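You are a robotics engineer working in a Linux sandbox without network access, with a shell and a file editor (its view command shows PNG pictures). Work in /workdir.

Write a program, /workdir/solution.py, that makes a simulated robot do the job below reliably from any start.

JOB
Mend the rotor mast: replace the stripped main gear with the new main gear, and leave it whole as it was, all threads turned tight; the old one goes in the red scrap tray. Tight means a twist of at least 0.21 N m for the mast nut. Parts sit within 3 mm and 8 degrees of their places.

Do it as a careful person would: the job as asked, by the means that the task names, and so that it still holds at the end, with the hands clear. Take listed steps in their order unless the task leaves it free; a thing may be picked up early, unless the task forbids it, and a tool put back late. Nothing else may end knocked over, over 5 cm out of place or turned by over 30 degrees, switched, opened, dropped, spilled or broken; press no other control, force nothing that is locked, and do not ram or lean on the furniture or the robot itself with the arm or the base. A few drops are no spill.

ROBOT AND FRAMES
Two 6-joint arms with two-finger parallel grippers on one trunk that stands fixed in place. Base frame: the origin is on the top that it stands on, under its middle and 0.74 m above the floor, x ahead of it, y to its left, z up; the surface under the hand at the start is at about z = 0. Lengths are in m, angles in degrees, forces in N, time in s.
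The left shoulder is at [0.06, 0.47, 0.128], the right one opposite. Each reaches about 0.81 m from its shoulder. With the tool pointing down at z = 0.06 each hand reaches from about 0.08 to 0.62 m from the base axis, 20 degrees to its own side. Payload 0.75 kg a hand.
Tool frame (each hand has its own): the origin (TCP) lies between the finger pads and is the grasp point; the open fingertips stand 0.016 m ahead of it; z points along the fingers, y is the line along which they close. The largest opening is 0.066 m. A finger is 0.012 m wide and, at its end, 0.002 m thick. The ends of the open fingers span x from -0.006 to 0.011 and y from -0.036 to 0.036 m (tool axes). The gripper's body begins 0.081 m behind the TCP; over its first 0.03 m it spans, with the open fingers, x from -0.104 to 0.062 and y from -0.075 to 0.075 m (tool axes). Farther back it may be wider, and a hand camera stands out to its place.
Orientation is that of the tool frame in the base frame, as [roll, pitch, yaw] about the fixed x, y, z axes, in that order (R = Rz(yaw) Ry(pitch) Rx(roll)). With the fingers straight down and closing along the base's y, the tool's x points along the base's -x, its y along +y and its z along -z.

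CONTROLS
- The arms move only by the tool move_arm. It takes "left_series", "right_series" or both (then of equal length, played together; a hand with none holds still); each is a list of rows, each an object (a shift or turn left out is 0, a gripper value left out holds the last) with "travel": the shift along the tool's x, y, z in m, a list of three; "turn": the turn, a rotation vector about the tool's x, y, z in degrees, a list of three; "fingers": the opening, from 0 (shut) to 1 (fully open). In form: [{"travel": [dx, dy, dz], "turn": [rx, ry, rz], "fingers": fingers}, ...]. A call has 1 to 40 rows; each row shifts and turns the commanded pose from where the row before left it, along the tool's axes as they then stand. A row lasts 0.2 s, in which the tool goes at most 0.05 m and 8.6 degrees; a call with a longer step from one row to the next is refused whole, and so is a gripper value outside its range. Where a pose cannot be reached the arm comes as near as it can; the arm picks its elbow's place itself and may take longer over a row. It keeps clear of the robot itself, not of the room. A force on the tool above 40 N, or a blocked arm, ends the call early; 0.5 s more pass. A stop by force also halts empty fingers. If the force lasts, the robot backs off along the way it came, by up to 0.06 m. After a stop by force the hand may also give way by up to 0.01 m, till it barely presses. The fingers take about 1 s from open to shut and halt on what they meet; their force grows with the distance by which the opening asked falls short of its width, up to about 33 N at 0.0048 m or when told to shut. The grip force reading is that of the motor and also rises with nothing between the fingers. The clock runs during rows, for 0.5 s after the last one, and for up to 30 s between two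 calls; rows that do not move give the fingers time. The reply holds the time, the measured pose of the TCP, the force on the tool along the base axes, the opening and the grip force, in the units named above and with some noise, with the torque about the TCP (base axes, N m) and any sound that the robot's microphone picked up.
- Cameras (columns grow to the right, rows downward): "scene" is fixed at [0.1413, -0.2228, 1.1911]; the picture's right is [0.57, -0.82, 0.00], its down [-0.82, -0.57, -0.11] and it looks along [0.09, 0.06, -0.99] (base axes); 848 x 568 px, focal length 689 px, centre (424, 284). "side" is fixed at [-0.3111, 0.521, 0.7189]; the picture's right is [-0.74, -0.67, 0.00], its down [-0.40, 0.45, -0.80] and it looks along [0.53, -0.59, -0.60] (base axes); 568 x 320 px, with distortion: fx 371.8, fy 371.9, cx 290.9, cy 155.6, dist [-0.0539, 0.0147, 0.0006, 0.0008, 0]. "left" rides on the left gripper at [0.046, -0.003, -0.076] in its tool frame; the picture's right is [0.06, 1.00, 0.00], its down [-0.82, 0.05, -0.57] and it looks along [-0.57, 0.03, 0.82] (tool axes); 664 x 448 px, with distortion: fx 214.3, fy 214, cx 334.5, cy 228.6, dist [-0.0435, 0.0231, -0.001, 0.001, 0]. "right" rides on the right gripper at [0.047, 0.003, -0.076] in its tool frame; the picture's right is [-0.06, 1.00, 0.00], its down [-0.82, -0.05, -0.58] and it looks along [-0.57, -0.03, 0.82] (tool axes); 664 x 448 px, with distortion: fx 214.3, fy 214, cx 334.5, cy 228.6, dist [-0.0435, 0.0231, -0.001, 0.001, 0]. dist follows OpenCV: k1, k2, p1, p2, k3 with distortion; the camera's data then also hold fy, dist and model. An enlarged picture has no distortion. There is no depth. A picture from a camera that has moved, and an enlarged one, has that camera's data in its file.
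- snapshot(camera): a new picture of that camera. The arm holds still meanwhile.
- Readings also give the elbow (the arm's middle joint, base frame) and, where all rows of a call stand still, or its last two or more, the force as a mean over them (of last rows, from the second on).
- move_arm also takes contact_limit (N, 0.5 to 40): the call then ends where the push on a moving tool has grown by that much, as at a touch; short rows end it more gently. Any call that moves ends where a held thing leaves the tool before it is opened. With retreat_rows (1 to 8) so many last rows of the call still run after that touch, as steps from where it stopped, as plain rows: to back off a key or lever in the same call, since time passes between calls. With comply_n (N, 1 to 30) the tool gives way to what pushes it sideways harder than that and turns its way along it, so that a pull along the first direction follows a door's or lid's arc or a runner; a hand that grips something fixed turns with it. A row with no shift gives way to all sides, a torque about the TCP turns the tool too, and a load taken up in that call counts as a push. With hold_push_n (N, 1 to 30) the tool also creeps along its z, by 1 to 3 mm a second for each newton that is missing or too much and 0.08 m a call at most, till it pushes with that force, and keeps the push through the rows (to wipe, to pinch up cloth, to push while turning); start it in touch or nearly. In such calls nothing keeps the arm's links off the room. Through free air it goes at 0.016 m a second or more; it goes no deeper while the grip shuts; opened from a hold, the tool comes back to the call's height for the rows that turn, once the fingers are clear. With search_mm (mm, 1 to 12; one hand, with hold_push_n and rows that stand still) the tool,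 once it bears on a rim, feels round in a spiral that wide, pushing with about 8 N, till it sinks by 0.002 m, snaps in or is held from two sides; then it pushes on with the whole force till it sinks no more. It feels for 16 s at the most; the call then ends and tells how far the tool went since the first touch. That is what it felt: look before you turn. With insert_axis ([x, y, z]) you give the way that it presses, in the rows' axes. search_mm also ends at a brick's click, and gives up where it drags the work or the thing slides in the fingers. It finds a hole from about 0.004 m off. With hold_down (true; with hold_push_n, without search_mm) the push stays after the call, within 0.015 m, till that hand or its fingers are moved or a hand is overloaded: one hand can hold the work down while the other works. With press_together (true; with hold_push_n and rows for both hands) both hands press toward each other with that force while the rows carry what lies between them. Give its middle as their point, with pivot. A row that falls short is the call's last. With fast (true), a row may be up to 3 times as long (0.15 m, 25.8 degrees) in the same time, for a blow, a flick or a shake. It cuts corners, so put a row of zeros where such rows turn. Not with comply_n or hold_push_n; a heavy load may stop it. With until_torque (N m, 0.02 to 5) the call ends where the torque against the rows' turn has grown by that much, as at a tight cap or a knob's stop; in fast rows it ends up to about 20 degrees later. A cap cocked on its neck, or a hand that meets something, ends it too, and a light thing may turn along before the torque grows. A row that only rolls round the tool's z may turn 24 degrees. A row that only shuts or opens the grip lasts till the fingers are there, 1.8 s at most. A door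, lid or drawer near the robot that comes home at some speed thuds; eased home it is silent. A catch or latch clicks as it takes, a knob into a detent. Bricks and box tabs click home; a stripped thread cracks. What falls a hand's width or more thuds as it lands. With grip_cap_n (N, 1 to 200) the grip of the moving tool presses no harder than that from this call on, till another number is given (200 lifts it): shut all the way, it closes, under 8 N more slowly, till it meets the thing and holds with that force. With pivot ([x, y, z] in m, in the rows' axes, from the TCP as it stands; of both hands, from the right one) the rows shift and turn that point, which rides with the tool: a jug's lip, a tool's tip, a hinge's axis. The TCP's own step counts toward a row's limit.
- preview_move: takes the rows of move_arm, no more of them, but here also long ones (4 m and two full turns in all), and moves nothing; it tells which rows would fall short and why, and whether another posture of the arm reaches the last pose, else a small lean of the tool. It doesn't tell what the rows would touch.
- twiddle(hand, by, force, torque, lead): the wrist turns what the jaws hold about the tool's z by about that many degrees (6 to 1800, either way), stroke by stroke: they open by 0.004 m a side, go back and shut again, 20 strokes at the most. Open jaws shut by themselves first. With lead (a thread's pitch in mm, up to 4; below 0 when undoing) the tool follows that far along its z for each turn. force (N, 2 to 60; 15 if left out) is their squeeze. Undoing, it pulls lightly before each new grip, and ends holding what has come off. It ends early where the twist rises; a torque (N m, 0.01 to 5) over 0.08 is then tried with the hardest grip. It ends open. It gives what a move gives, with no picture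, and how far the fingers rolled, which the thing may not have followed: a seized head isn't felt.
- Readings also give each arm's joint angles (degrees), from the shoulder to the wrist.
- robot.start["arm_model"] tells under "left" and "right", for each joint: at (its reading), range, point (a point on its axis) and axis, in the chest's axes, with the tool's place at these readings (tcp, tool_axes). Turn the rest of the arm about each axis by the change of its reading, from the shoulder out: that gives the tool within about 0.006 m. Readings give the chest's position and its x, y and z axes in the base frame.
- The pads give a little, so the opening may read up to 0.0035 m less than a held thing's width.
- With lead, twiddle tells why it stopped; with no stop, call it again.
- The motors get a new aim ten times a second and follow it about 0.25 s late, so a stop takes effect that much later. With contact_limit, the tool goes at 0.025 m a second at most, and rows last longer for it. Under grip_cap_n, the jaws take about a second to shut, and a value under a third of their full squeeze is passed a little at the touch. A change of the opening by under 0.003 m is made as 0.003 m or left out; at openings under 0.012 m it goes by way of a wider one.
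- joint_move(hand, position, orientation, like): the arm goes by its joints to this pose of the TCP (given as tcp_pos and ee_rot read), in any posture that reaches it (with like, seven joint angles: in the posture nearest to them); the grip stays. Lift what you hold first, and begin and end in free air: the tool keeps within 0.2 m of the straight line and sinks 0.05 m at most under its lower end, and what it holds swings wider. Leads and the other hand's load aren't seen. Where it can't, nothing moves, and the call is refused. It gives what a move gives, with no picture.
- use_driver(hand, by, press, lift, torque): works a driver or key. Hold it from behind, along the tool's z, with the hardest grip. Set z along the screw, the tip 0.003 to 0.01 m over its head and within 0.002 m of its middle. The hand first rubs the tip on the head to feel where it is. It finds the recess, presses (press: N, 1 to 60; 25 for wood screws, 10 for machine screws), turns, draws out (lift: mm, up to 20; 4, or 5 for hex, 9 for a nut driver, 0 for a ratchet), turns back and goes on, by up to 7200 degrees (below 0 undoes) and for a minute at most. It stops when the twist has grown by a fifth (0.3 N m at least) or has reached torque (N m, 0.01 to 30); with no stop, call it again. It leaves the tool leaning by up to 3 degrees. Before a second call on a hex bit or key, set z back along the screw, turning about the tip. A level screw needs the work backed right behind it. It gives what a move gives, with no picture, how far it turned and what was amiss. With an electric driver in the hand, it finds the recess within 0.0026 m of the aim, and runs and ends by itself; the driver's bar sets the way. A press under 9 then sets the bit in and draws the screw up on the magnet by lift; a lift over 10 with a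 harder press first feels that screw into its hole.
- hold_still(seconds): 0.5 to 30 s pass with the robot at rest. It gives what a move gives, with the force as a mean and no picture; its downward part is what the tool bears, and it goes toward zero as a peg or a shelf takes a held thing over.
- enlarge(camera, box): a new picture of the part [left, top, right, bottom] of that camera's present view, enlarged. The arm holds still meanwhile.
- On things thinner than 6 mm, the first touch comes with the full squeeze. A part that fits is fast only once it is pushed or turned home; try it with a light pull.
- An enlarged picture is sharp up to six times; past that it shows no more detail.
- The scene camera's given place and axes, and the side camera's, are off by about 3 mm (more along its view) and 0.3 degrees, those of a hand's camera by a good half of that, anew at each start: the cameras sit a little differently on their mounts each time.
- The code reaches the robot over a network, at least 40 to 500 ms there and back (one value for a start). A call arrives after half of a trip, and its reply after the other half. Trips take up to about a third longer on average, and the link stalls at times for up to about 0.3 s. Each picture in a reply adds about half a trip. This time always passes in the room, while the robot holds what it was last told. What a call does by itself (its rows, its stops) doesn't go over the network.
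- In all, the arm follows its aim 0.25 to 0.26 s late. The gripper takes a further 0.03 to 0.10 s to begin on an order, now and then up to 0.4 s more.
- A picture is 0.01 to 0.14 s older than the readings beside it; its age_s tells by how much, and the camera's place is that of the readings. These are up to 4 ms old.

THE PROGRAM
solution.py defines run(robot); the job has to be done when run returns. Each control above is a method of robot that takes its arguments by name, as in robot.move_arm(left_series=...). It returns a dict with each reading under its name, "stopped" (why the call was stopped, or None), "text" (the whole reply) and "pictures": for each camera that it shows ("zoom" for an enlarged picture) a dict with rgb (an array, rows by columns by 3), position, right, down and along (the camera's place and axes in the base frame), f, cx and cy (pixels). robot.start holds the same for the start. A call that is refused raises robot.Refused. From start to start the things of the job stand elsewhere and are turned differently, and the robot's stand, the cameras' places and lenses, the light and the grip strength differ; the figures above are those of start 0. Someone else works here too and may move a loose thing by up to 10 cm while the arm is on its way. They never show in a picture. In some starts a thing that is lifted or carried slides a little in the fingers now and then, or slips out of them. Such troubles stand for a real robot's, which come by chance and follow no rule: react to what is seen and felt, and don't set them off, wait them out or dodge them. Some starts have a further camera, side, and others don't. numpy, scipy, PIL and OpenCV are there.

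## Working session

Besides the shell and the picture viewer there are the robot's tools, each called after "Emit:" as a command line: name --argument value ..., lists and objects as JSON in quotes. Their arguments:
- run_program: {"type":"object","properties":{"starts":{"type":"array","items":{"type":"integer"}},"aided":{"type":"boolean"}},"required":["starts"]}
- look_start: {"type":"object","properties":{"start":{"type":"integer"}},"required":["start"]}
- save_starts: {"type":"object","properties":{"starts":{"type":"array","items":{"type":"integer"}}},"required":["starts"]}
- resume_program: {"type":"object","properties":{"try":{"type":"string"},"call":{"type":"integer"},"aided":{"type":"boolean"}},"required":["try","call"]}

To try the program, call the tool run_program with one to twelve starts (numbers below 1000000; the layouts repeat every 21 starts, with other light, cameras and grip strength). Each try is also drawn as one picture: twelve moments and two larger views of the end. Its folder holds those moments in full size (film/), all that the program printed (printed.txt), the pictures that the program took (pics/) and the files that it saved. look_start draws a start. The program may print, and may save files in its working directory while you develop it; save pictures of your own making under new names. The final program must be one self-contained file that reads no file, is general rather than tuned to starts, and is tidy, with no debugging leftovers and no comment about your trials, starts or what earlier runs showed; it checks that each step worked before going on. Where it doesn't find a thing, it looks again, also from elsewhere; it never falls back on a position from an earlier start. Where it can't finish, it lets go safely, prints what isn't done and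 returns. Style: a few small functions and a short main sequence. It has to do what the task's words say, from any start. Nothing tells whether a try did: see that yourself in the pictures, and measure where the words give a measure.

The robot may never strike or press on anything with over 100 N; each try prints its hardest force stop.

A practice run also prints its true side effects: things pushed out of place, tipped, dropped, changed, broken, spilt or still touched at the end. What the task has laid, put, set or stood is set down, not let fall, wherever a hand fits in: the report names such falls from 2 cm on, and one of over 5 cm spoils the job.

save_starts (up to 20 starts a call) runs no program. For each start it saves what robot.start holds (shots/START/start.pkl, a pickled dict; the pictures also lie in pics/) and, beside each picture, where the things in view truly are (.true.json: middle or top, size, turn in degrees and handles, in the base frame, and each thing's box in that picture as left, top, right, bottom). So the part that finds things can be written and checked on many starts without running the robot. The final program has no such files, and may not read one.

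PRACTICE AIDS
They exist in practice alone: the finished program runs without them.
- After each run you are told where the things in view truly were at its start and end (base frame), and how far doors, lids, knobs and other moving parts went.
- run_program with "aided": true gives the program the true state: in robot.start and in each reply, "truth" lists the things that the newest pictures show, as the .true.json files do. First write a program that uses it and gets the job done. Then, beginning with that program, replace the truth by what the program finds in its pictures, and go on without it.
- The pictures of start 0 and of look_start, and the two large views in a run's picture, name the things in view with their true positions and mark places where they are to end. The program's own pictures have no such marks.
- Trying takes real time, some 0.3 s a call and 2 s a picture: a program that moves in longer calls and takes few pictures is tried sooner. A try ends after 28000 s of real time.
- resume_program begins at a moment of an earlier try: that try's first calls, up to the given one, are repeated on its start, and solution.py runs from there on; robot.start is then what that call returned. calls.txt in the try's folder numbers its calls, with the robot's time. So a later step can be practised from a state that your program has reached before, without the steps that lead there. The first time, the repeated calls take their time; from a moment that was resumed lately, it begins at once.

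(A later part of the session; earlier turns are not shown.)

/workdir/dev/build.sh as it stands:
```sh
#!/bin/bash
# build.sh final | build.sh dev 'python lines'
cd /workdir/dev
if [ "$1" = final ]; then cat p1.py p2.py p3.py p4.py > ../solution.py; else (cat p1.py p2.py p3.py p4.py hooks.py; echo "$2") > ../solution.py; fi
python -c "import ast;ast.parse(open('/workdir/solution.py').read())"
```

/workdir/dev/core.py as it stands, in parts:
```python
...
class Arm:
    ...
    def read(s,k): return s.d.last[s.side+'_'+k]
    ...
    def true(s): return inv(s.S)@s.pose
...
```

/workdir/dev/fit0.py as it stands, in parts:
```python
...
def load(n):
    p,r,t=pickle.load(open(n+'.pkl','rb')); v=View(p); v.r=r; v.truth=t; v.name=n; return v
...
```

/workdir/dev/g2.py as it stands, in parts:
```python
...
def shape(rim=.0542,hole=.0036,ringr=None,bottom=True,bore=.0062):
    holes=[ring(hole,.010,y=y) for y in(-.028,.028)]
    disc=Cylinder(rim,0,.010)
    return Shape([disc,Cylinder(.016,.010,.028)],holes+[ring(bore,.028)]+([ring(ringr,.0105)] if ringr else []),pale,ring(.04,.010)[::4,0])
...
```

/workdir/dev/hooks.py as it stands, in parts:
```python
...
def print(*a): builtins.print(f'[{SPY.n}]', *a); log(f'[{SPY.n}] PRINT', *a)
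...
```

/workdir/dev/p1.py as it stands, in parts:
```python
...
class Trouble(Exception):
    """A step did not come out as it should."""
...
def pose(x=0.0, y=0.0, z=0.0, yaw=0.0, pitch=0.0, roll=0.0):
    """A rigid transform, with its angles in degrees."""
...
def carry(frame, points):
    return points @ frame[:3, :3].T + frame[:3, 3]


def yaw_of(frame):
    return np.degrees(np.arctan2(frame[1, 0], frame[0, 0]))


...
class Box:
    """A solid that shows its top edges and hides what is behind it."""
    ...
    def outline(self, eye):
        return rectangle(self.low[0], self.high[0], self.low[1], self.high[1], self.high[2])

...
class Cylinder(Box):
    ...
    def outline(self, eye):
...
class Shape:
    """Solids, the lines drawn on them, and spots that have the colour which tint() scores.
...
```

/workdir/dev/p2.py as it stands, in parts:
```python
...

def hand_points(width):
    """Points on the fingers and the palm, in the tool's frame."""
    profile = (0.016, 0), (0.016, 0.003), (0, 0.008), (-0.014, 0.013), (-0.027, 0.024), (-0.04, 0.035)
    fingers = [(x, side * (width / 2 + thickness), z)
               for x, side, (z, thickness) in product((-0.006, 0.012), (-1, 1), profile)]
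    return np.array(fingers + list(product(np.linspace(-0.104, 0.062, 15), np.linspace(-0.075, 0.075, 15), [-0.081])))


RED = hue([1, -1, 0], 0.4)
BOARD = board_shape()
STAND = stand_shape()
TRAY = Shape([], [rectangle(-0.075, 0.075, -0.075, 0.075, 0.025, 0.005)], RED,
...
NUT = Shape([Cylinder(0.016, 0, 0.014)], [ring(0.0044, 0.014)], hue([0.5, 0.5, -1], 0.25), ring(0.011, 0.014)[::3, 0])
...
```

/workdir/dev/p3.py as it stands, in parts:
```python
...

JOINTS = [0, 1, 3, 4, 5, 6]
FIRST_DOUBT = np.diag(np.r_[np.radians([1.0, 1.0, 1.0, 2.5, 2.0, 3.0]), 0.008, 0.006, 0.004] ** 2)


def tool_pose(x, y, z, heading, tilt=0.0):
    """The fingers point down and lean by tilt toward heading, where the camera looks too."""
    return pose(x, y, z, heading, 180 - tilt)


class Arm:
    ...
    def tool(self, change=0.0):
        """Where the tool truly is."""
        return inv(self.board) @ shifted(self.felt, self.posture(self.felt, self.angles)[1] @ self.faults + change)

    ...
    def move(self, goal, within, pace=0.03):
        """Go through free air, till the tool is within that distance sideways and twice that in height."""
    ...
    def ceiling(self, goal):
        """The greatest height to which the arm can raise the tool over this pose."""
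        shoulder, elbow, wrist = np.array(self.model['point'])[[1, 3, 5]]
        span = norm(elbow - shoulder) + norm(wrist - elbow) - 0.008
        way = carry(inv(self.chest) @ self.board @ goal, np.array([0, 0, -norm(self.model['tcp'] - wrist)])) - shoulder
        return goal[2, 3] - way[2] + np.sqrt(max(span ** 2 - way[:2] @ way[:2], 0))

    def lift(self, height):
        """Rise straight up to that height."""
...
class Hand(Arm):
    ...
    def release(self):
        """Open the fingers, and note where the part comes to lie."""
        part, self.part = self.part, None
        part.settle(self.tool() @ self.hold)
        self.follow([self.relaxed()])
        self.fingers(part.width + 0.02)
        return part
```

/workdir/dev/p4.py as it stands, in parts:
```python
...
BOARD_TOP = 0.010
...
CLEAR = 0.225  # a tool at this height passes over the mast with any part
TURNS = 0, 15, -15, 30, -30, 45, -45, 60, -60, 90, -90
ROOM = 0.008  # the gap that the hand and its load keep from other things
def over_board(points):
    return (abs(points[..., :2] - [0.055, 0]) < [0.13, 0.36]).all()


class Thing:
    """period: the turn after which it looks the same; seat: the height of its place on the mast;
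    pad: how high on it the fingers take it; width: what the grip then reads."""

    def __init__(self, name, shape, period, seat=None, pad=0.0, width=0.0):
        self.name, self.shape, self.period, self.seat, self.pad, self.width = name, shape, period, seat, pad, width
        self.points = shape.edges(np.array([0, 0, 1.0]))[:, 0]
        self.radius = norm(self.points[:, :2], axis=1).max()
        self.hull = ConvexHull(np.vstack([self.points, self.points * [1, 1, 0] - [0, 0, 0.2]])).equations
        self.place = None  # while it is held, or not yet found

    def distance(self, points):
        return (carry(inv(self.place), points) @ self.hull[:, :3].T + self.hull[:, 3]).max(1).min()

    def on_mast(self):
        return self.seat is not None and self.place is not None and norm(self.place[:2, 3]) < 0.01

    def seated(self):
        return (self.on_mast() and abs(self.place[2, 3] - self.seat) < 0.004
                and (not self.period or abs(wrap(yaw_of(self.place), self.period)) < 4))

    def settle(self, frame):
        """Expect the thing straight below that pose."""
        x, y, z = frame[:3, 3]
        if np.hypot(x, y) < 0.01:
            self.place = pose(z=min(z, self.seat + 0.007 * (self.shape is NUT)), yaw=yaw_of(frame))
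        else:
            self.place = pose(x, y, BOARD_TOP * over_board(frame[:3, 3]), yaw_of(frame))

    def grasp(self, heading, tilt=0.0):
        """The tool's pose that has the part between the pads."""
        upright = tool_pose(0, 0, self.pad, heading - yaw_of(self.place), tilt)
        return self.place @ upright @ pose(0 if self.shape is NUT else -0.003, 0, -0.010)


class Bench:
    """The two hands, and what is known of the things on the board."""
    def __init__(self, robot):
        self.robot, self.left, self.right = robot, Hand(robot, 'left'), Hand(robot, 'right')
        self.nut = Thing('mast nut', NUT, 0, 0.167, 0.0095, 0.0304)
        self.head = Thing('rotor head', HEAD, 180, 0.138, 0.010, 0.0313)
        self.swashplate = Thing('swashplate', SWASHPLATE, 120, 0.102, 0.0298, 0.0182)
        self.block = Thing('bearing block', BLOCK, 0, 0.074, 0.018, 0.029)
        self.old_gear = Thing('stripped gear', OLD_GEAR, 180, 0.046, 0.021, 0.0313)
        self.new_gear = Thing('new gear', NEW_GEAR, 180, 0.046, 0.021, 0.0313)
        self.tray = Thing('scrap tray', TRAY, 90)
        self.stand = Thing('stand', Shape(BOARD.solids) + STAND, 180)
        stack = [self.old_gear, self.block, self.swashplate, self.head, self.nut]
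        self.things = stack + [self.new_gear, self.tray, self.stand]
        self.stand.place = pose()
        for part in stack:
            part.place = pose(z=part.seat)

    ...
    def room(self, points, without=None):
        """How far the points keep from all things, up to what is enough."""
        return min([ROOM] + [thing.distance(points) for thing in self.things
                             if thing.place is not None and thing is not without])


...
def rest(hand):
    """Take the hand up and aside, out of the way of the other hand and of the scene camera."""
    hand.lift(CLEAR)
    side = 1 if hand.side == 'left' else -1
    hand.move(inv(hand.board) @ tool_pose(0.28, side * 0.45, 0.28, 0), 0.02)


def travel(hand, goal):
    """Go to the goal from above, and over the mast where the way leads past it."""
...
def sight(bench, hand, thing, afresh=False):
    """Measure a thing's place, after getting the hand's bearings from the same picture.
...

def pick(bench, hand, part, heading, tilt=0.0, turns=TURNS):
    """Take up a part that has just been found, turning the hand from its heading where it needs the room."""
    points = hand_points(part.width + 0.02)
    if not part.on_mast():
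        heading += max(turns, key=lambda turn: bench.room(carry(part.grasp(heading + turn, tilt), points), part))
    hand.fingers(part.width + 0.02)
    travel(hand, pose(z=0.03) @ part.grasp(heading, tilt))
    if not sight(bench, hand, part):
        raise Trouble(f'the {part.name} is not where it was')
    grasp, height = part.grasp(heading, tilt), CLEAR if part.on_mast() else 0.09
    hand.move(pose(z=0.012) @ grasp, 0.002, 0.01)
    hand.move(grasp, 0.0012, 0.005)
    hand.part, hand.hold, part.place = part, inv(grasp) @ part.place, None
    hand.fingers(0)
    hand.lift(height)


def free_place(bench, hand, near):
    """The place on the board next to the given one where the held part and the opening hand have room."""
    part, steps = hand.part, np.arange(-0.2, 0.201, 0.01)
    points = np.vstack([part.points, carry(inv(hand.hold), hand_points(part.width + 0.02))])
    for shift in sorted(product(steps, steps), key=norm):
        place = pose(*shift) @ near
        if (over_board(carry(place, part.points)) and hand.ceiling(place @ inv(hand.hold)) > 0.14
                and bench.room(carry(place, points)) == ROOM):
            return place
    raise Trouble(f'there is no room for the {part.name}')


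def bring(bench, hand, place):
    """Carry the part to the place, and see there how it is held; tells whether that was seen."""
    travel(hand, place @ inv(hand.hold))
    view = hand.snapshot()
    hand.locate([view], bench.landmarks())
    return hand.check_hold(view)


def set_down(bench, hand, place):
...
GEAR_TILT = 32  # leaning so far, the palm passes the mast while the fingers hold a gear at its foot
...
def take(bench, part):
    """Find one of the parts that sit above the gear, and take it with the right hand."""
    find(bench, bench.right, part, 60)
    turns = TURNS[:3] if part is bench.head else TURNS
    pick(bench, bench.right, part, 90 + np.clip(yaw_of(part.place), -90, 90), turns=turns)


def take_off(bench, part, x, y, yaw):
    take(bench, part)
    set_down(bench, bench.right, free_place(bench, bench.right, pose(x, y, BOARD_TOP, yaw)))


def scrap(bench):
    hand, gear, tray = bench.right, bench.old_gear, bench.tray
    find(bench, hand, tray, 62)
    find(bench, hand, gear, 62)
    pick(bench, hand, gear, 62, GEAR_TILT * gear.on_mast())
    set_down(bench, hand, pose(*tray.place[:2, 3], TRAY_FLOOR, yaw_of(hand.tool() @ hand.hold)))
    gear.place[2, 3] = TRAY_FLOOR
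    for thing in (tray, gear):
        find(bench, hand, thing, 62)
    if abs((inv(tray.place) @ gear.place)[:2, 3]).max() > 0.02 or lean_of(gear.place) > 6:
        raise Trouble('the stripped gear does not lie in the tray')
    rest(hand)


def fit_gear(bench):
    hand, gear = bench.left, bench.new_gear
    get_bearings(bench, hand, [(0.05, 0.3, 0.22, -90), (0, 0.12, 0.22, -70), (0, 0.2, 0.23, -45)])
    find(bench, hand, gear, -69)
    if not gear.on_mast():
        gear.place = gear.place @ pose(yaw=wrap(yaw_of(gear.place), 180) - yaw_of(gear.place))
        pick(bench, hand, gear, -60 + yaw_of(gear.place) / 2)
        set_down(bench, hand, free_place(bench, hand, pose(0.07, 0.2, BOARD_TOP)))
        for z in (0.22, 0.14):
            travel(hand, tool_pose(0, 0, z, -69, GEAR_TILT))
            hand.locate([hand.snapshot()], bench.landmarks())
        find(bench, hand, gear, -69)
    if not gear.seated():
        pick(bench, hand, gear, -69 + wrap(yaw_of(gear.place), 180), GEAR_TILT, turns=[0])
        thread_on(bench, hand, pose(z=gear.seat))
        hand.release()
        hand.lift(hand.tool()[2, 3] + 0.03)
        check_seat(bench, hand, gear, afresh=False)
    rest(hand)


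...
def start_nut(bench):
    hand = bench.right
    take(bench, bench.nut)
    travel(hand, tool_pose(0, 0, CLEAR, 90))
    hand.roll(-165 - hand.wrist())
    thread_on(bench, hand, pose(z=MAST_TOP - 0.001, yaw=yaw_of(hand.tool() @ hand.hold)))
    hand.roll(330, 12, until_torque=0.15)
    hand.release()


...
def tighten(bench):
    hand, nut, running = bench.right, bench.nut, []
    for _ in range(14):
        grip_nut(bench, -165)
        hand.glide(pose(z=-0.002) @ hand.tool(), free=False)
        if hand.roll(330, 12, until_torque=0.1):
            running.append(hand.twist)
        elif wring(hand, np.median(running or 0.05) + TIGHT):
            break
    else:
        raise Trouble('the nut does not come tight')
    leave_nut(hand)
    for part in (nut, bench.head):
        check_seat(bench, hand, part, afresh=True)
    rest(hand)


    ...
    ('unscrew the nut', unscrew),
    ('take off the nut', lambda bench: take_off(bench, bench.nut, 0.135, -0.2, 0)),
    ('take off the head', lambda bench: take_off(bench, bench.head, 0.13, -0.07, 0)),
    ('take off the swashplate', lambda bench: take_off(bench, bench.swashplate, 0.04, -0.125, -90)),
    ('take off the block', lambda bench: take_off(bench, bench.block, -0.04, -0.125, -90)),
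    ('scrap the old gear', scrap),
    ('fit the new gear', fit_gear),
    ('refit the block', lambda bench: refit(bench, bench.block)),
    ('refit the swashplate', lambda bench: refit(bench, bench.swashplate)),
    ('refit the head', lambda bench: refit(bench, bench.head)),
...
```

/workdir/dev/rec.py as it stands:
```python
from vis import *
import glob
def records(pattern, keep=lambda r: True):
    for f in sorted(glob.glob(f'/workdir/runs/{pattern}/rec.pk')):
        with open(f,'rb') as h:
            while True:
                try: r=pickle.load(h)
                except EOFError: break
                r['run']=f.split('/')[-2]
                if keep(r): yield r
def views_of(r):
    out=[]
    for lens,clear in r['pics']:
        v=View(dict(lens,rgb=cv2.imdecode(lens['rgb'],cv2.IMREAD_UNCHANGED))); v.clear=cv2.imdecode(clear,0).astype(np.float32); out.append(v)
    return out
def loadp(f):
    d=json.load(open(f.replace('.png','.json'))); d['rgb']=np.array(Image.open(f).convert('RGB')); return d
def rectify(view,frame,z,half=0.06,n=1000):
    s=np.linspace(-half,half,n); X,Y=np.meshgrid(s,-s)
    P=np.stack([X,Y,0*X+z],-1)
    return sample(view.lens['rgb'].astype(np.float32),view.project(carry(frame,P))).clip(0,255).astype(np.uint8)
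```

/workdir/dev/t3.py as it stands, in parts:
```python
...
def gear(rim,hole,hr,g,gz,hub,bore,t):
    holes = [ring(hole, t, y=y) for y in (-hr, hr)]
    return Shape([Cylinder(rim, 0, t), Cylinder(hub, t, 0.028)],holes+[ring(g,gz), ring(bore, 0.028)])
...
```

```bash
cd /workdir/dev; python - <<'E'
import re
p=open('p2.py').read()
old=p[p.index('def hand_points'):p.index('RED = hue')]
new='''def hand_points(width):
    """Points on the fingers and the palm, in the tool's frame."""
    profile = [(z, np.interp(z, [-0.081, -0.04, -0.014, 0.016], [0.045, 0.035, 0.013, 0.003]))
               for z in np.linspace(-0.08, 0.016, 25)]
    fingers = [(x, side * (width / 2 + share * thickness), z)
               for x, side, share, (z, thickness) in product((-0.006, 0.012), (-1, 1), (0, 1), profile)]
    palm = product(np.linspace(-0.104, 0.062, 22), np.linspace(-0.075, 0.075, 20), (-0.081, -0.13))
    return np.array(fingers + list(palm))


'''
p=p.replace(old,new); open('p2.py','w').write(p)

p=open('p4.py').read()
old=p[p.index('class Thing:'):p.index('    def on_mast')]
new='''class Thing:
    """period: the turn after which it looks the same; seat: the height of its place on the mast;
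    pad: how high on it the fingers take it; width: what the grip then reads;
    aside: the x, y and yaw at which it waits on the board."""

    def __init__(self, name, shape, period, seat=None, pad=0.0, width=0.0, aside=(0, 0, 0)):
        self.name, self.shape, self.period, self.seat, self.pad, self.width = name, shape, period, seat, pad, width
        self.aside = pose(*aside[:2], BOARD_TOP, aside[2])
        outlines = [carry(solid.frame, solid.outline(np.zeros(3))) for solid in shape.solids] or shape.marks
        columns = [np.vstack([outline[:, 0], outline[:, 0] * [1, 1, 0] - [0, 0, 0.01]]) for outline in outlines]
        self.hulls, self.points = [ConvexHull(column).equations for column in columns], np.vstack(columns)
        self.radius = norm(self.points[:, :2], axis=1).max()
        self.place = None  # while it is held, or not yet found

    def distance(self, points):
        """About how far the points are from the thing, or from what lies beneath it."""
        points = carry(inv(self.place), points)
        points[:, 2] = np.maximum(points[:, 2], 0)
        return min((points @ hull[:, :3].T + hull[:, 3]).max(1).min() for hull in self.hulls)

'''
p=p.replace(old,new)
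p=p.replace('''        upright = tool_pose(0, 0, self.pad, heading - yaw_of(self.place), tilt)
        return self.place @ upright @ pose(0 if self.shape is NUT else -0.003, 0, -0.010)
''','''        pads = tool_pose(0, 0, max(self.pad, 0.009 + abs(tilt) * 0.00014), heading - yaw_of(self.place), tilt)
        return self.place @ pads @ pose(0 if self.shape is NUT else -0.003, 0, -0.010)
''')
p=p.replace("0.167, 0.0095, 0.0304)","0.167, 0.0095, 0.0304, (0.135, -0.2, 0))")
p=p.replace("0.138, 0.010, 0.0313)","0.138, 0.010, 0.0313, (0.13, -0.07, 0))")
p=p.replace("0.102, 0.0298, 0.0182)","0.102, 0.0298, 0.0182, (0.04, -0.125, -90))")
p=p.replace("0.074, 0.018, 0.029)","0.074, 0.018, 0.029, (-0.04, -0.125, -90))")
p=p.replace("OLD_GEAR, 180, 0.046, 0.021, 0.0313)","OLD_GEAR, 180, 0.046, 0.021, 0.0313, (0.13, 0.07, 0))")
p=p.replace("NEW_GEAR, 180, 0.046, 0.021, 0.0313)","NEW_GEAR, 180, 0.046, 0.021, 0.0313, (0.07, 0.2, 0))")
p=p.replace("Shape(BOARD.solids) + STAND, 180)","Shape([Box(-0.0605, 0.0605, -0.0705, 0.0705, 0, 0.024)]) + STAND, 180)")
open('p4.py','w').write(p)
E
cat > m2.py <<'E'
from rec import *
import sys
class Rob: pass
Rob.start=pickle.load(open('/workdir/runs/023_start16/start.pk','rb'))
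B=Bench(Rob); rng=np.random.default_rng(0)
print([(t.name,round(t.radius,4),len(t.points),sum(len(h) for h in t.hulls)) for t in B.things])
HP={}
def hp(w):
    if w not in HP: HP[w]=hand_points(w)
    return HP[w]
B.tray.place=pose(.015,-.25,.010); B.old_gear.place=pose(.015,-.25,.014); B.new_gear.place=pose(z=.046)
def sim(which=('block','swashplate','head','nut'),N=150,show=True):
  parts=[B.block,B.swashplate,B.head,B.nut]
  for p in parts: p.place=p.aside
  for k,p in zip(('block','swashplate','head','nut'),parts):
    res=[]; x,y=p.aside[:2,3]; w=yaw_of(p.aside)
    t0=time.time(); print('home room',B.room(carry(p.grasp(90+w),hp(p.width+.02)),p),B.room(carry(p.place,p.points),p),time.time()-t0)
    while k in which and len(res)<N:
        r=rng.uniform(.03,.1); a=rng.uniform(0,6.3); p.place=pose(x+r*np.cos(a),y+r*np.sin(a),.010,w+rng.uniform(-15,15))
        P=carry(p.place,p.points)
        if not over_board(p.place[:3,3]) or B.room(P,p)<.006: continue
        h=90+np.clip(yaw_of(p.place),-90,90)
        def best(c):
            b=-1
            for m,ti,t in c:
                b=max(b,B.room(carry(p.grasp(h+t,ti),hp(p.width+m)),p))
                if b>.002: break
            return b
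        T=TURNS[:3] if k=='head' else TURNS
        res.append([*p.place[:2,3],best(product([.02],[0],T)),best(product([.02,.01],[0],T)),best(product([.02],[0,16,32,-16],T)),best(product([.02,.01],[0,16,32,-16],T))])
    if res:
        res=np.array(res); print(k,'share with room <2mm',(res[:,2:]<.002).mean(0),'<-2mm',(res[:,2:]<-.002).mean(0),'min',res[:,2:].min(0))
        if show: print((res[res[:,-2]<.002]*1000).round()[:12])
    p.place=pose(z=p.seat)
if __name__=='__main__': sim()
E
time OMP_NUM_THREADS=1 python m2.py
```

```text
[('stripped gear', np.float64(0.0546), 448, 440), ('bearing block', np.float64(0.0148), 176, 172), ('swashplate', np.float64(0.033), 772, 688), ('rotor head', np.float64(0.0768), 544, 380), ('mast nut', np.float64(0.016), 192, 188), ('new gear', np.float64(0.0546), 448, 440), ('scrap tray', np.float64(0.1043), 240, 28), ('stand', np.float64(0.0919), 856, 520)]
home room 0.008 0.008 0.018773555755615234
block share with room <2mm [0.0067 0.     0.0067 0.    ] <-2mm [0. 0. 0. 0.] min [0.002 0.002 0.002 0.002]
[[  1. -96.   2.   2.   2.   2.]]
home room 0.008 0.008 0.014110565185546875
swashplate share with room <2mm [0. 0. 0. 0.] <-2mm [0. 0. 0. 0.] min [0.0068 0.0068 0.0068 0.0068]
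[]
home room 0.008 0.008 0.014938592910766602
head share with room <2mm [0.1867 0.16   0.0933 0.02  ] <-2mm [0.0667 0.0533 0.0133 0.0067] min [-0.01   -0.0095 -0.004  -0.003 ]
[[ 83.  -8. -10. -10.  -4.  -3.]
 [ 88. -46.  -3.  -2.  -2.   2.]
 [ 93.   4.  -4.  -3.   2.   3.]
 [ 88. -73.  -0.   2.   1.   3.]
 [ 89. -67.  -3.   1.  -0.   3.]
 [ 89. -57.  -2.  -2.  -1.   3.]
 [ 92. -56.  -1.   2.   1.   2.]
 [ 92. -64.  -1.   2.   1.   2.]
 [ 88.   2.  -7.  -5.  -3.  -2.]
 [ 90. -63.  -2.   2.  -0.   4.]
 [ 88. -67.  -2.   1.  -1.   3.]
 [ 86.   3.  -9.  -7.  -2.  -1.]]
home room 0.007466666666666677 0.008 0.012828826904296875
nut share with room <2mm [0. 0. 0. 0.] <-2mm [0. 0. 0. 0.] min [0.0025 0.0025 0.0025 0.0025]
[]
real	1m17.333s
user	0m53.695s
sys	0m23.559s
```

```bash
cd /workdir; ls shots | tr '\n' ' '; ls shots/0 shots/0/pics; python - <<'E'
import json,glob,numpy as np
for s in sorted(glob.glob('/workdir/shots/*'),key=lambda s:int(s.split('/')[-1])):
    f=glob.glob(s+'/pics/*scene*.true.json')[0]; d=json.load(open(f)); th=d['things'] if isinstance(d,dict) else d
    st=[t for t in th if t['name']=='mast stand'][0]; o=np.array(st['centre'][:2])
    if s.endswith('/0'): print([ (t['name'],t.get('size')) for t in th])
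    out=[]
    for t in th:
        if 'centre' in t and 'size' in t and t['centre'][2]+t['size'][2]/2>.03 and np.linalg.norm(np.array(t['centre'][:2])-o)>.02 and 'tray' not in t['name'] and 'gear' not in t['name']:
            out.append((t['name'][:12],tuple(((np.array(t['centre'][:2])-o)*1000).round().astype(int).tolist()),tuple((np.array(t['size'])*1000).round().astype(int).tolist())))
    print(s.split('/')[-1],out)
E
```

```text
0 1 10 11 12 13 14 15 16 17 18 19 2 3 4 5 6 7 8 9 shots/0:
pics
start.pkl

shots/0/pics:
000_left.json
000_left.png
000_left.true.json
000_right.json
000_right.png
000_right.true.json
000_scene.json
000_scene.png
000_scene.true.json
000_side.json
000_side.png
000_side.true.json
[('main gear', [0.112, 0.112, 0.028]), ('bearing block', [0.03, 0.03, 0.028]), ('swashplate', [0.061, 0.06, 0.036]), ('rotor head', [0.154, 0.032, 0.029]), ('mast nut', [0.032, 0.032, 0.014]), ('stripped main gear', [0.112, 0.112, 0.028]), ('red scrap tray inside', [0.14, 0.14]), ('mast stand', [0.12, 0.1, 0.165]), ('scrap tray', [0.15, 0.15, 0.025]), ('rotor project board', [0.72, 0.26, 0.019]), ('rotor leaflet', [0.42, 0.193, 0.265]), ('blue tool box lid', None)]
0 [('rotor leafle', (305, -335), (420, 193, 265))]
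1 [('blue tool bo', (361, 432), (260, 200, 230)), ('rotor leafle', (298, -346), (420, 193, 265))]
2 [('rotor leafle', (333, -313), (420, 193, 265))]
3 [('rotor leafle', (314, -315), (420, 193, 265))]
4 [('blue tool bo', (360, 432), (260, 200, 230)), ('rotor leafle', (309, -317), (420, 193, 265))]
5 [('blue tool bo', (361, 432), (260, 200, 230)), ('rotor leafle', (337, -310), (420, 193, 265))]
6 [('rotor leafle', (321, -328), (420, 193, 265)), ('blue tool bo', (360, 432), (260, 200, 230))]
7 [('blue tool bo', (360, 432), (260, 200, 230)), ('rotor leafle', (327, -326), (420, 193, 265))]
8 [('blue tool bo', (361, 432), (260, 200, 230)), ('rotor leafle', (322, -323), (420, 193, 265))]
9 [('blue tool bo', (361, 432), (260, 200, 230)), ('rotor leafle', (321, -308), (420, 193, 265))]
10 [('blue tool bo', (360, 432), (260, 200, 230)), ('rotor leafle', (344, -312), (420, 193, 265))]
11 [('blue tool bo', (360, 432), (260, 200, 230)), ('rotor leafle', (324, -328), (420, 193, 265))]
12 [('blue tool bo', (360, 432), (260, 200, 230)), ('rotor leafle', (339, -286), (420, 193, 265))]
13 [('rotor leafle', (310, -330), (420, 193, 265)), ('blue tool bo', (361, 432), (260, 200, 230))]
14 [('blue tool bo', (361, 432), (260, 200, 230)), ('rotor leafle', (336, -306), (420, 193, 265))]
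15 [('blue tool bo', (361, 432), (260, 200, 230))]
16 [('blue tool bo', (360, 432), (260, 200, 230)), ('rotor leafle', (318, -322), (420, 193, 265))]
17 [('blue tool bo', (361, 432), (260, 200, 230)), ('rotor leafle', (324, -310), (420, 193, 265))]
18 [('blue tool bo', (361, 432), (260, 200, 230)), ('rotor leafle', (332, -325), (420, 193, 265))]
19 [('rotor leafle', (328, -309), (420, 193, 265))]
```

```bash
cd /workdir; python - <<'E'
import json,glob,numpy as np
for s in sorted(glob.glob('/workdir/shots/*'),key=lambda s:int(s.split('/')[-1])):
    f=glob.glob(s+'/pics/*scene*.true.json')[0]; d=json.load(open(f)); th=d['things'] if isinstance(d,dict) else d
    o=np.array([t for t in th if t['name']=='mast stand'][0]['centre'][:2])
    for t in th:
        if t['name']=='rotor leaflet':
            a=np.radians(t['yaw']); R=np.array([[np.cos(a),-np.sin(a)],[np.sin(a),np.cos(a)]])
            C=[np.array(t['centre'][:2])-o+R@(np.array(t['size'][:2])/2*k) for k in([1,1],[1,-1],[-1,-1],[-1,1])]
            print(s.split('/')[-1],t['yaw'],t.get('tilt'),t['centre'][2],(np.array(C)*1000).round().astype(int).tolist())
E
```

```text
0 -92.0 0 0.133 [[394, -548], [201, -542], [216, -122], [409, -128]]
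1 -90.0 0 0.133 [[394, -556], [201, -556], [201, -136], [394, -136]]
2 -90.0 0 0.133 [[430, -523], [236, -523], [236, -103], [429, -103]]
3 -88.0 0 0.133 [[418, -522], [225, -528], [210, -108], [403, -102]]
4 -87.0 0 0.133 [[416, -522], [224, -532], [202, -112], [394, -102]]
5 -91.0 0 0.133 [[430, -522], [237, -518], [244, -98], [437, -102]]
6 -95.0 0 0.133 [[399, -546], [207, -529], [243, -110], [435, -127]]
7 -92.0 0 0.133 [[416, -539], [223, -533], [238, -113], [431, -119]]
8 -96.0 0 0.133 [[396, -542], [204, -522], [248, -104], [440, -124]]
9 -86.0 0 0.133 [[432, -511], [239, -524], [210, -105], [403, -92]]
10 -89.0 0 0.133 [[444, -520], [251, -524], [244, -104], [437, -100]]
11 -84.0 0 0.133 [[442, -527], [250, -547], [206, -129], [398, -109]]
12 -89.0 0 0.133 [[439, -494], [246, -498], [239, -78], [432, -74]]
13 -88.0 0 0.133 [[414, -537], [221, -543], [206, -123], [399, -117]]
14 -91.0 0 0.133 [[429, -518], [236, -514], [243, -94], [436, -98]]
16 -87.0 0 0.133 [[425, -527], [233, -537], [211, -117], [403, -107]]
17 -95.0 0 0.133 [[402, -528], [210, -511], [246, -92], [438, -109]]
18 -86.0 0 0.133 [[443, -528], [250, -541], [221, -122], [414, -109]]
19 -92.0 0 0.133 [[417, -522], [224, -516], [239, -96], [432, -102]]
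```

View /workdir/start0/pics/000_scene.png

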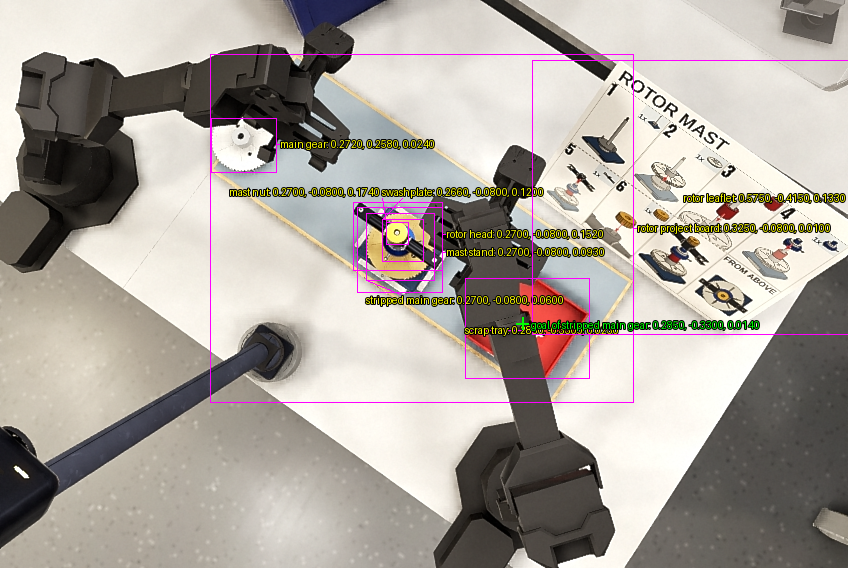

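```bash
cd /workdir/dev; python - <<'E'
p=open('p4.py').read()
old=p[p.index('def pick('):p.index('def free_place')]
new='''def pick(bench, hand, part, heading, tilts=(0,), turns=TURNS):
    """Take up a part that has just been found. Where room is short, the hand turns from its heading,
    opens less, or leans by another than the first tilt. Returns the tilt."""
    def merit(way):
        slack, tilt, turn = way
        room = bench.room(carry(part.grasp(heading + turn, tilt), hand_points(part.width + slack)), part)
        return room - 0.003 * (slack < SLACK) - 0.005 * (tilt != tilts[0])

    ways = list(product((SLACK, SLACK / 2), tilts, turns))
    slack, tilt, turn = ways[0] if part.on_mast() else max(ways, key=merit)
    hand.fingers(part.width + slack)
    travel(hand, pose(z=0.03) @ part.grasp(heading + turn, tilt))
    if not sight(bench, hand, part):
        raise Trouble(f'the {part.name} is not where it was')
    grasp, height = part.grasp(heading + turn, tilt), CLEAR if part.on_mast() else 0.09
    hand.move(pose(z=0.012) @ grasp, 0.002, 0.01)
    hand.move(grasp, 0.0012, 0.005)
    hand.part, hand.hold, part.place = part, inv(grasp) @ part.place, None
    hand.fingers(0)
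    hand.lift(height)
    return tilt


'''
p=p.replace(old,new)
old=p[p.index('def free_place'):p.index('def bring')]
new='''def free_place(bench, hand):
    """Where the held part is to wait, or the next place at which it and the opening hand have room."""
    part, steps = hand.part, np.arange(-0.2, 0.201, 0.01)
    points = np.vstack([part.points, carry(inv(hand.hold), hand_points(part.width + SLACK))])
    for shift in sorted(product(steps, steps), key=norm):
        place = pose(*shift) @ part.aside
        if (over_board(carry(place, part.points)) and hand.ceiling(place @ inv(hand.hold)) > 0.14
                and bench.room(carry(place, points)) > ROOM - 0.002):
            return place
    raise Trouble(f'there is no room for the {part.name}')


'''
p=p.replace(old,new)
p=p.replace('''        side = 1 if hand.side == 'left' else -1
        set_down(bench, hand, free_place(bench, hand, pose(0.1, side * 0.15, BOARD_TOP, yaw_of(hand.tool() @ hand.hold))))
''','''        set_down(bench, hand, free_place(bench, hand))
''')
p=p.replace('''    pick(bench, bench.right, part, 90 + np.clip(yaw_of(part.place), -90, 90), turns=turns)


def take_off(bench, part, x, y, yaw):
    take(bench, part)
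    set_down(bench, bench.right, free_place(bench, bench.right, pose(x, y, BOARD_TOP, yaw)))
''','''    if pick(bench, bench.right, part, 90 + np.clip(yaw_of(part.place), -90, 90), (0, 16, 32, -16), turns):
        raise Trouble(f'the {part.name} was hemmed in, and has to be taken anew with the hand upright')


def take_off(bench, part):
    take(bench, part)
    set_down(bench, bench.right, free_place(bench, bench.right))
''')
p=p.replace("pick(bench, hand, gear, 62, GEAR_TILT * gear.on_mast())","pick(bench, hand, gear, 62, [GEAR_TILT * gear.on_mast()])")
p=p.replace("free_place(bench, hand, pose(0.07, 0.2, BOARD_TOP))","free_place(bench, hand)")
p=p.replace("180), GEAR_TILT, turns=[0])","180), [GEAR_TILT], [0])")
p=p.replace("bench.nut, 0.135, -0.2, 0)","bench.nut)").replace("bench.head, 0.13, -0.07, 0)","bench.head)").replace("bench.swashplate, 0.04, -0.125, -90)","bench.swashplate)").replace("bench.block, -0.04, -0.125, -90)","bench.block)")
open('p4.py','w').write(p)
p=open('p3.py').read()
p=p.replace("self.fingers(part.width + 0.02)","self.fingers(part.width + SLACK)")
p=p.replace("JOINTS = [0, 1, 3, 4, 5, 6]\n","JOINTS = [0, 1, 3, 4, 5, 6]\nSLACK = 0.02  # the fingers open so much wider than a part\n")
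open('p3.py','w').write(p)
E
cat > m3.py <<'E'
from rec import *
class Rob: pass
Rob.start=pickle.load(open('/workdir/runs/023_start16/start.pk','rb'))
B=Bench(Rob); st=pickle.load(open('/workdir/runs/023_start16/state2.pkl','rb'))
for s,v in st['hands'].items(): vars(getattr(B,s)).update(v)
B.tray.place=st['places']['tray']; B.new_gear.place=st['places']['new_gear']; h=B.right
for p in (B.nut,B.head,B.swashplate,B.block):
    g=p.grasp(90); h.part,h.hold,p.place=p,inv(g)@p.place,None
    t=time.time(); p.place=free_place(B,h); print(p.name,p.place[:3,3],yaw_of(p.place),time.time()-t)
p=B.old_gear; g=p.grasp(62,32); h.part,h.hold,p.place=p,inv(g)@p.place,None
t=time.time(); p.place=free_place(B,h); print(p.name,p.place[:3,3],yaw_of(p.place),time.time()-t)
p.place=pose(.015,-.25,.014)
p=B.new_gear; h=B.left; g=p.grasp(-60); h.part,h.hold,p.place=p,inv(g)@p.place,None
t=time.time(); p.place=free_place(B,h); print(p.name,p.place[:3,3],yaw_of(p.place),time.time()-t)
E
OMP_NUM_THREADS=1 python m3.py; ./build.sh dev 'RESUME=("023_start28",10); LAST=11; VERBOSE=1'
```

```text
mast nut [ 0.135 -0.2    0.01 ] 0.0 0.021045207977294922
rotor head [ 0.13 -0.07  0.01] 0.0 0.021100521087646484
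swashplate [ 0.04  -0.125  0.01 ] -90.0 0.0189971923828125
bearing block [-0.04  -0.125  0.01 ] -90.0 0.013136625289916992
stripped gear [0.13 0.09 0.01] 0.0 0.09627962112426758
new gear [0.07 0.2  0.01] 0.0 0.014218568801879883
```

Emit:
resume_program --try "023_start28" --call 346 --aided true

```text
start 28: the program ran to its end; ended at 712 s after 85 calls; force stops 0; side effects: none; picture: runs/024_start28/film.png
truly, at the start (base frame, m): main gear middle [0.188, 0.172, 0.023], turned 89.0 degrees; bearing block middle [0.27, -0.08, 0.088], turned -90.0 degrees; swashplate middle [0.266, -0.08, 0.12], turned -90.0 degrees; rotor head middle [0.27, -0.08, 0.152], turned -90.0 degrees; mast nut middle [0.27, -0.08, 0.174], turned -90.0 degrees; stripped main gear middle [0.27, -0.08, 0.06], turned -90.0 degrees; red scrap tray inside top [0.285, -0.33, 0.014], turned -90.0 degrees; blue tool box lid middle [0.623, 0.355, 0.27], turned to -0.0 degrees (shut 0.0, open 100.0); mast stand middle [0.27, -0.08, 0.093], turned -90.0 degrees; scrap tray middle [0.285, -0.33, 0.023], turned -90.0 degrees; blue tool box middle [0.631, 0.352, 0.115], turned 65.0 degrees; rotor project board middle [0.325, -0.08, 0.01], turned -90.0 degrees; rotor leaflet middle [0.597, -0.406, 0.133], turned -92.0 degrees
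truly, at the end (base frame, m): main gear middle [0.271, -0.081, 0.06], turned 90.0 degrees; bearing block middle [0.27, -0.08, 0.088], turned -90.0 degrees; swashplate middle [0.267, -0.08, 0.12], turned -90.0 degrees; rotor head middle [0.27, -0.08, 0.153], turned -90.0 degrees; mast nut middle [0.404, -0.279, 0.017], turned 58.0 degrees; stripped main gear middle [0.288, -0.327, 0.028], turned -91.0 degrees; red scrap tray inside top [0.285, -0.33, 0.014], turned -90.0 degrees; mast stand middle [0.27, -0.08, 0.093], turned -90.0 degrees; rotor project board middle [0.325, -0.08, 0.01], turned -90.0 degrees; scrap tray middle [0.285, -0.33, 0.023], turned -90.0 degrees; blue tool box lid middle [0.623, 0.355, 0.27], turned to -0.0 degrees (shut 0.0, open 100.0); wing project board middle [0.137, -0.1, -0.116], turned -90.0 degrees; blue tool box middle [0.631, 0.352, 0.115], turned 65.0 degrees; top strip middle [-0.035, -0.1, -0.103], turned 0.0 degrees
truly, parts that move: blue tool box lid turns from 0 (shut) to 100 (open) degrees: -0 at the start, -0 to -0 on the way, -0 at the end
[356] the rotor head is not where it was
[382] the rotor head was hemmed in, and has to be taken anew with the hand upright
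```

```bash
cd /workdir/runs/024_start28; cat log.txt | cut -c1-200
```

```text
==== step 10 refit the head at call 346 (0 s, cpu 1)
[347]   move x1 to [130. -70. 225.] err [-1.5 -1.2  1.1] [0.2 0.1 0.1]
[348]   move x1 to [130. -70. 140.] err [-0.1  0.1  1.1] [ 0.1 -0.1 -0.1]
[349] look True s0.66 shift [ 0.2  0.1 -0.3] [ 0.  -0.1 -0. ] at [130. -70. 141.]
[349] spot rotor head True r0.12 c0.64 s0.73 t1.00 [130.2 -69.5   8.6] y0.3 l0.7 |est-true [-0.6  0.5 -1.9] ty0.0 tt0
[353]   move x1 to [130. -66. 225.] err [-0.8  0.6  1. ] [0.3 0.2 0.1]
[354] MOVED rotor head [0.401, -0.15, 0.025] (call 353) -> [0.364, -0.072, 0.025] yaw -90.0->-102.0 tilt 0
[354]   move x1 to [130. -66.  59.] err [-0.   0.6  1.4] [0.1 0.  0.2]
[355] look True s0.95 shift [ 0.2 -0.3  0.6] [ 0.   0.  -0.1] at [131. -66.  61.]
[356] spot rotor head False r0.01 c0.00 s0.06 t-1.00 [130.2 -69.5   8.6] y0.3 l0.7 |est-true [ 36.4 -77.5  -1.9] ty-12.0 tt0
[356] PRINT the rotor head is not where it was
[365]   move x1 to [130. -69. 225.] err [ 2.   0.2 -4.7] [-0.3 -0.1 -0. ]
[366]   move x1 to [130. -69. 140.] err [0.4 0.4 1.3] [ 0.2 -0.1 -0. ]
[367] look True s0.67 shift [-0.2  0.4 -0.4] [ 0.1 -0.2  0. ] at [130. -69. 141.]
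[367] spot rotor head False r0.12 c0.13 s0.33 t-1.00 [130.2 -69.5   8.6] y0.3 l0.7 |est-true [ 36.4 -77.5  -1.9] ty-12.0 tt0
[370]   move x1 to [  12. -370.  280.] err [-1.8 -0.7 -1. ] [ 0.5 -0.  -0.1]
[371] spot rotor head True r0.45 c0.50 s0.81 t0.86 [93.6  6.5  9.7] y-13.5 l3.2 |est-true [-0.  -0.8 -0.8] ty-12.0 tt0
[372]   move x1 to [ 94.   7. 225.] err [-0.2 -1.5  1.1] [-0.1 -0.3 -0.2]
[373] look True s0.79 shift [-0.5 -0.3  0.4] [-0.1  0.1  0. ] at [ 93.   5. 227.]
[373] spot rotor head True r0.12 c0.66 s0.83 t1.00 [93.8  7.3 10.6] y-12.1 l0.5 |est-true [-0.2 -0.5  0.1] ty-12.0 tt0
[375]   move x1 to [96. 13. 61.] err [ 1.1  0.3 -0.8] [-0.1  0.1  0.1]
[376] look True s0.74 shift [ 0.6  0.1 -0.1] [ 0.  -0.   0.1] at [98. 13. 60.]
[377] spot rotor head True r0.01 c0.76 s0.75 t1.00 [93.4  8.4  9.8] y-12.2 l1.6 |est-true [-0.3  0.6 -0.7] ty-12.0 tt0
[378]   move x1 to [96. 14. 42.] err [ 0.2 -0.7 -0.9] [-0.1  0.2  0. ]
[379]   move x1 to [96. 14. 30.] err [ 0.5  0.  -0.8] [-0.1 -0.1  0.1]
[382] PRINT the rotor head was hemmed in, and has to be taken anew with the hand upright
[387]   move x1 to [131. -65. 225.] err [ 0.9  0.5 -4.9] [-0.5  0.2 -0.3]
[388]   move x1 to [131. -65.  80.] err [-2.4 -0.2  1. ] [ 0.2  0.1 -0.2]
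[389] look True s0.80 shift [ 0.  -0.4  0.2] [ 0.   0.1 -0.1] at [129. -65.  81.]
[390] hold True rotor head s0.73 w0.0304 d [0.2 0.1 0.2] [ 0.2 -0.9 -0. ] part [127.4 -70.7  61. ] y-0.3 l1.1 |est-true [-0.7  0.1 -0.5] ty0.0 tt2
[391]   move x1 to [132. -64.  42.] err [-1.1  0.6  1.9] [ 0.  -0.1 -0.2]
[392] lower x1 -0.7 part [130.1 -68.8   9.3] y0.2 l0.3 F[-4.8, -2.6, 9.6]
[400]   move x1 to [130. -69. 225.] err [ 1.1  0.4 -2. ] [-0.   0.3 -0. ]
[401]   move x1 to [130. -69. 140.] err [-0.6  1.4  2.4] [ 0.1 -0.1  0.3]
[402] look True s0.66 shift [ 0.2  0.1 -0.2] [ 0.1 -0.  -0. ] at [130. -67. 142.]
[402] spot rotor head True r0.12 c0.70 s0.73 t1.00 [130.3 -68.4   8.8] y0.4 l0.9 |est-true [-0.5  0.7 -1.7] ty0.0 tt0
[406]   move x1 to [131. -65. 225.] err [-0.8 -0.4  0.9] [ 0.1 -0.1 -0.2]
[407]   move x1 to [131. -65.  59.] err [ 1.   1.1 -0.4] [ 0.  -0.1  0.2]
[408] look True s0.95 shift [-0.  -0.1  0.1] [-0.1 -0.  -0. ] at [132. -64.  58.]
[409] spot rotor head True r0.01 c0.64 s0.74 t0.86 [130.6 -68.8   9.8] y0.3 l0.5 |est-true [-0.5  0.3 -0.7] ty0.0 tt0
[410]   move x1 to [130. -66.  42.] err [ 1.3 -0.  -0.8] [-0.   0.   0.2]
[412]   move x2 to [130. -66.  30.] err [-0.3 -0.5  0.7] [-0.1  0.   0.1]
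[418]   move x1 to [ -0.   3. 220.] err [-0.2  0.7 -3.5] [-0.4 -0.2 -0.1]
[419] look True s0.81 shift [-0.4 -0.1 -0.2] [-0.1  0.   0.1] at [ -1.   4. 216.]
[420] hold True rotor head s0.77 w0.031 d [-0.3  0.   0.8] [-0.2 -0.   0.3] part [ -0.5   0.7 195.5] y-0.3 l0.5 |est-true [-0.5 -0.2  0. ] ty0.0 tt0
[422]   move x2 to [ -0.   3. 202.] err [ 0.5  0.5 -1.4] [-0.3 -0.  -0.1]
[425] lower x3 -0.4 part [ -0.3  -0.1 137.6] y0.1 l0.5 F[1.3, 2.3, 16.1]
[430] look True s0.60 shift [-0.5  0.3  0. ] [ 0.  -0.   0.1] at [ -1.   1. 226.]
[431] spot rotor head True r0.006 c0.52 s0.80 t0.80 [ -0.5  -0.5 137.8] y0.1 l0.2 |est-true [-0.5 -0.4 -0.7] ty0.0 tt0
==== step 11 start the nut at call 431 (223 s, cpu 23)
```

View /workdir/runs/024_start28/film.png

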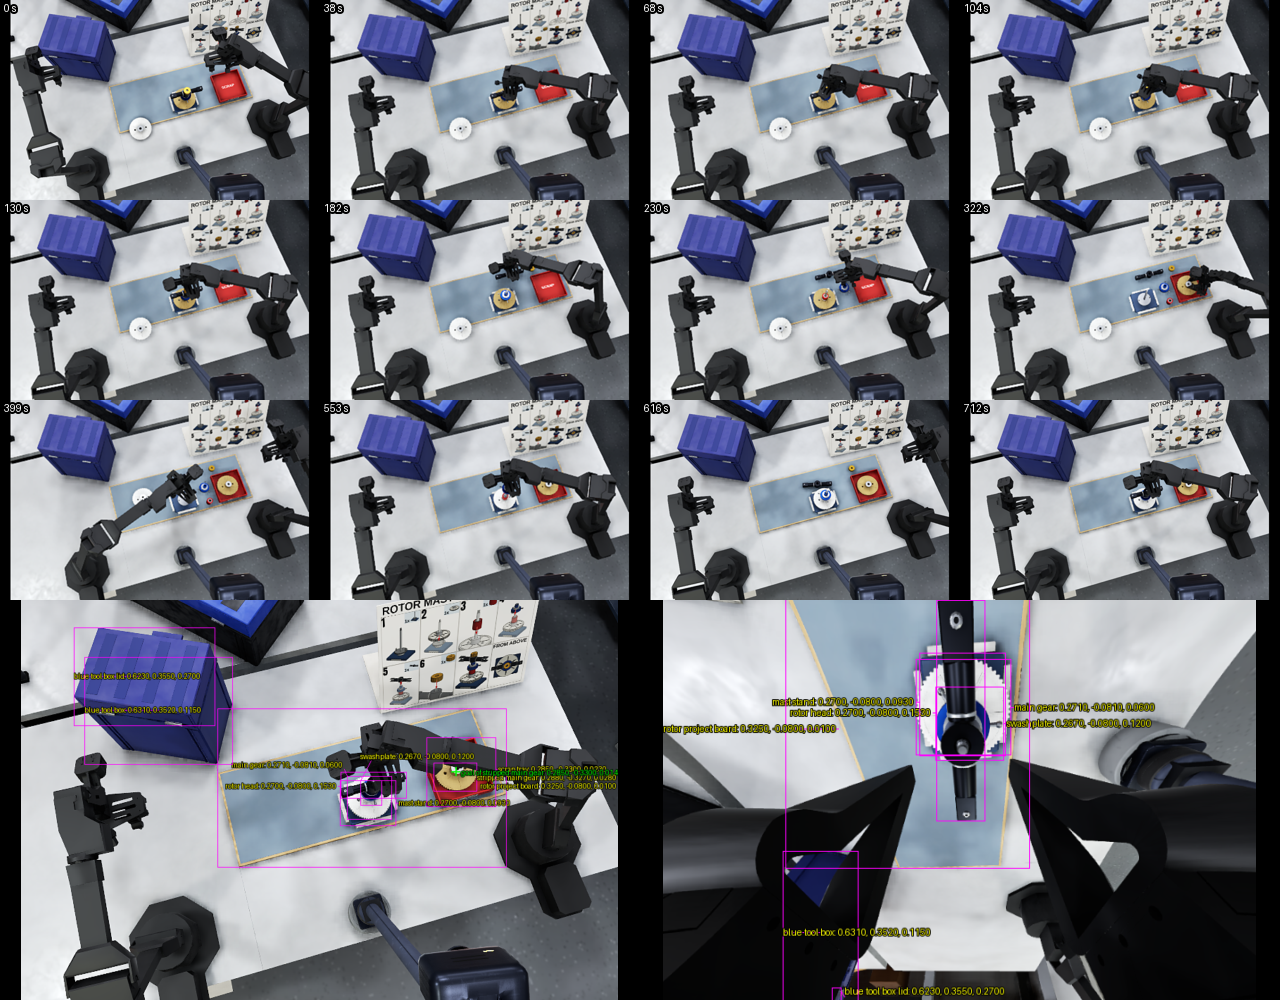

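```bash
cd /workdir/dev; ./build.sh dev 'RESUME=("023_start16",7); LAST=8; VERBOSE=1'
```

```text
(no output)
```

Emit:
resume_program --try "023_start16" --call 212 --aided true

```text
start 16: the program ran to its end; ended at 500 s after 74 calls; force stops 0; side effects: none; picture: runs/025_start16/film.png
truly, at the start (base frame, m): main gear middle [0.3, 0.149, 0.024], turned -25.0 degrees; swashplate middle [0.266, -0.08, 0.12], turned -90.0 degrees; rotor head middle [0.27, -0.08, 0.152], turned -90.0 degrees; mast nut middle [0.27, -0.08, 0.174], turned -90.0 degrees; stripped main gear middle [0.27, -0.08, 0.06], turned -90.0 degrees; red scrap tray inside top [0.285, -0.33, 0.014], turned -90.0 degrees; blue tool box lid middle [0.623, 0.355, 0.27], turned to -0.0 degrees (shut 0.0, open 100.0); mast stand middle [0.27, -0.08, 0.093], turned -90.0 degrees; scrap tray middle [0.285, -0.33, 0.023], turned -90.0 degrees; blue tool box middle [0.63, 0.352, 0.115], turned 65.0 degrees; rotor project board middle [0.325, -0.08, 0.01], turned -90.0 degrees; rotor leaflet middle [0.588, -0.402, 0.133], turned -87.0 degrees
truly, at the end (base frame, m): main gear middle [0.27, -0.08, 0.06], turned -90.0 degrees; bearing block middle [0.23, -0.206, 0.024], turned 180.0 degrees; swashplate middle [0.309, -0.202, 0.028], turned -180.0 degrees; rotor head middle [0.4, -0.15, 0.025], turned -90.0 degrees; mast nut middle [0.404, -0.28, 0.017], turned 56.0 degrees; stripped main gear middle [0.284, -0.324, 0.028], turned -91.0 degrees; red scrap tray inside top [0.285, -0.33, 0.014], turned -90.0 degrees; scrap tray middle [0.285, -0.33, 0.023], turned -90.0 degrees; blue tool box lid middle [0.623, 0.355, 0.27], turned to -0.0 degrees (shut 0.0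, open 100.0); rotor leaflet middle [0.588, -0.402, 0.133], turned -87.0 degrees; blue tool box middle [0.63, 0.352, 0.115], turned 65.0 degrees; mast stand middle [0.27, -0.08, 0.093], turned -90.0 degrees
truly, parts that move: blue tool box lid turns from 0 (shut) to 100 (open) degrees: -0 at the start, -0 to -0 on the way, -0 at the end
```

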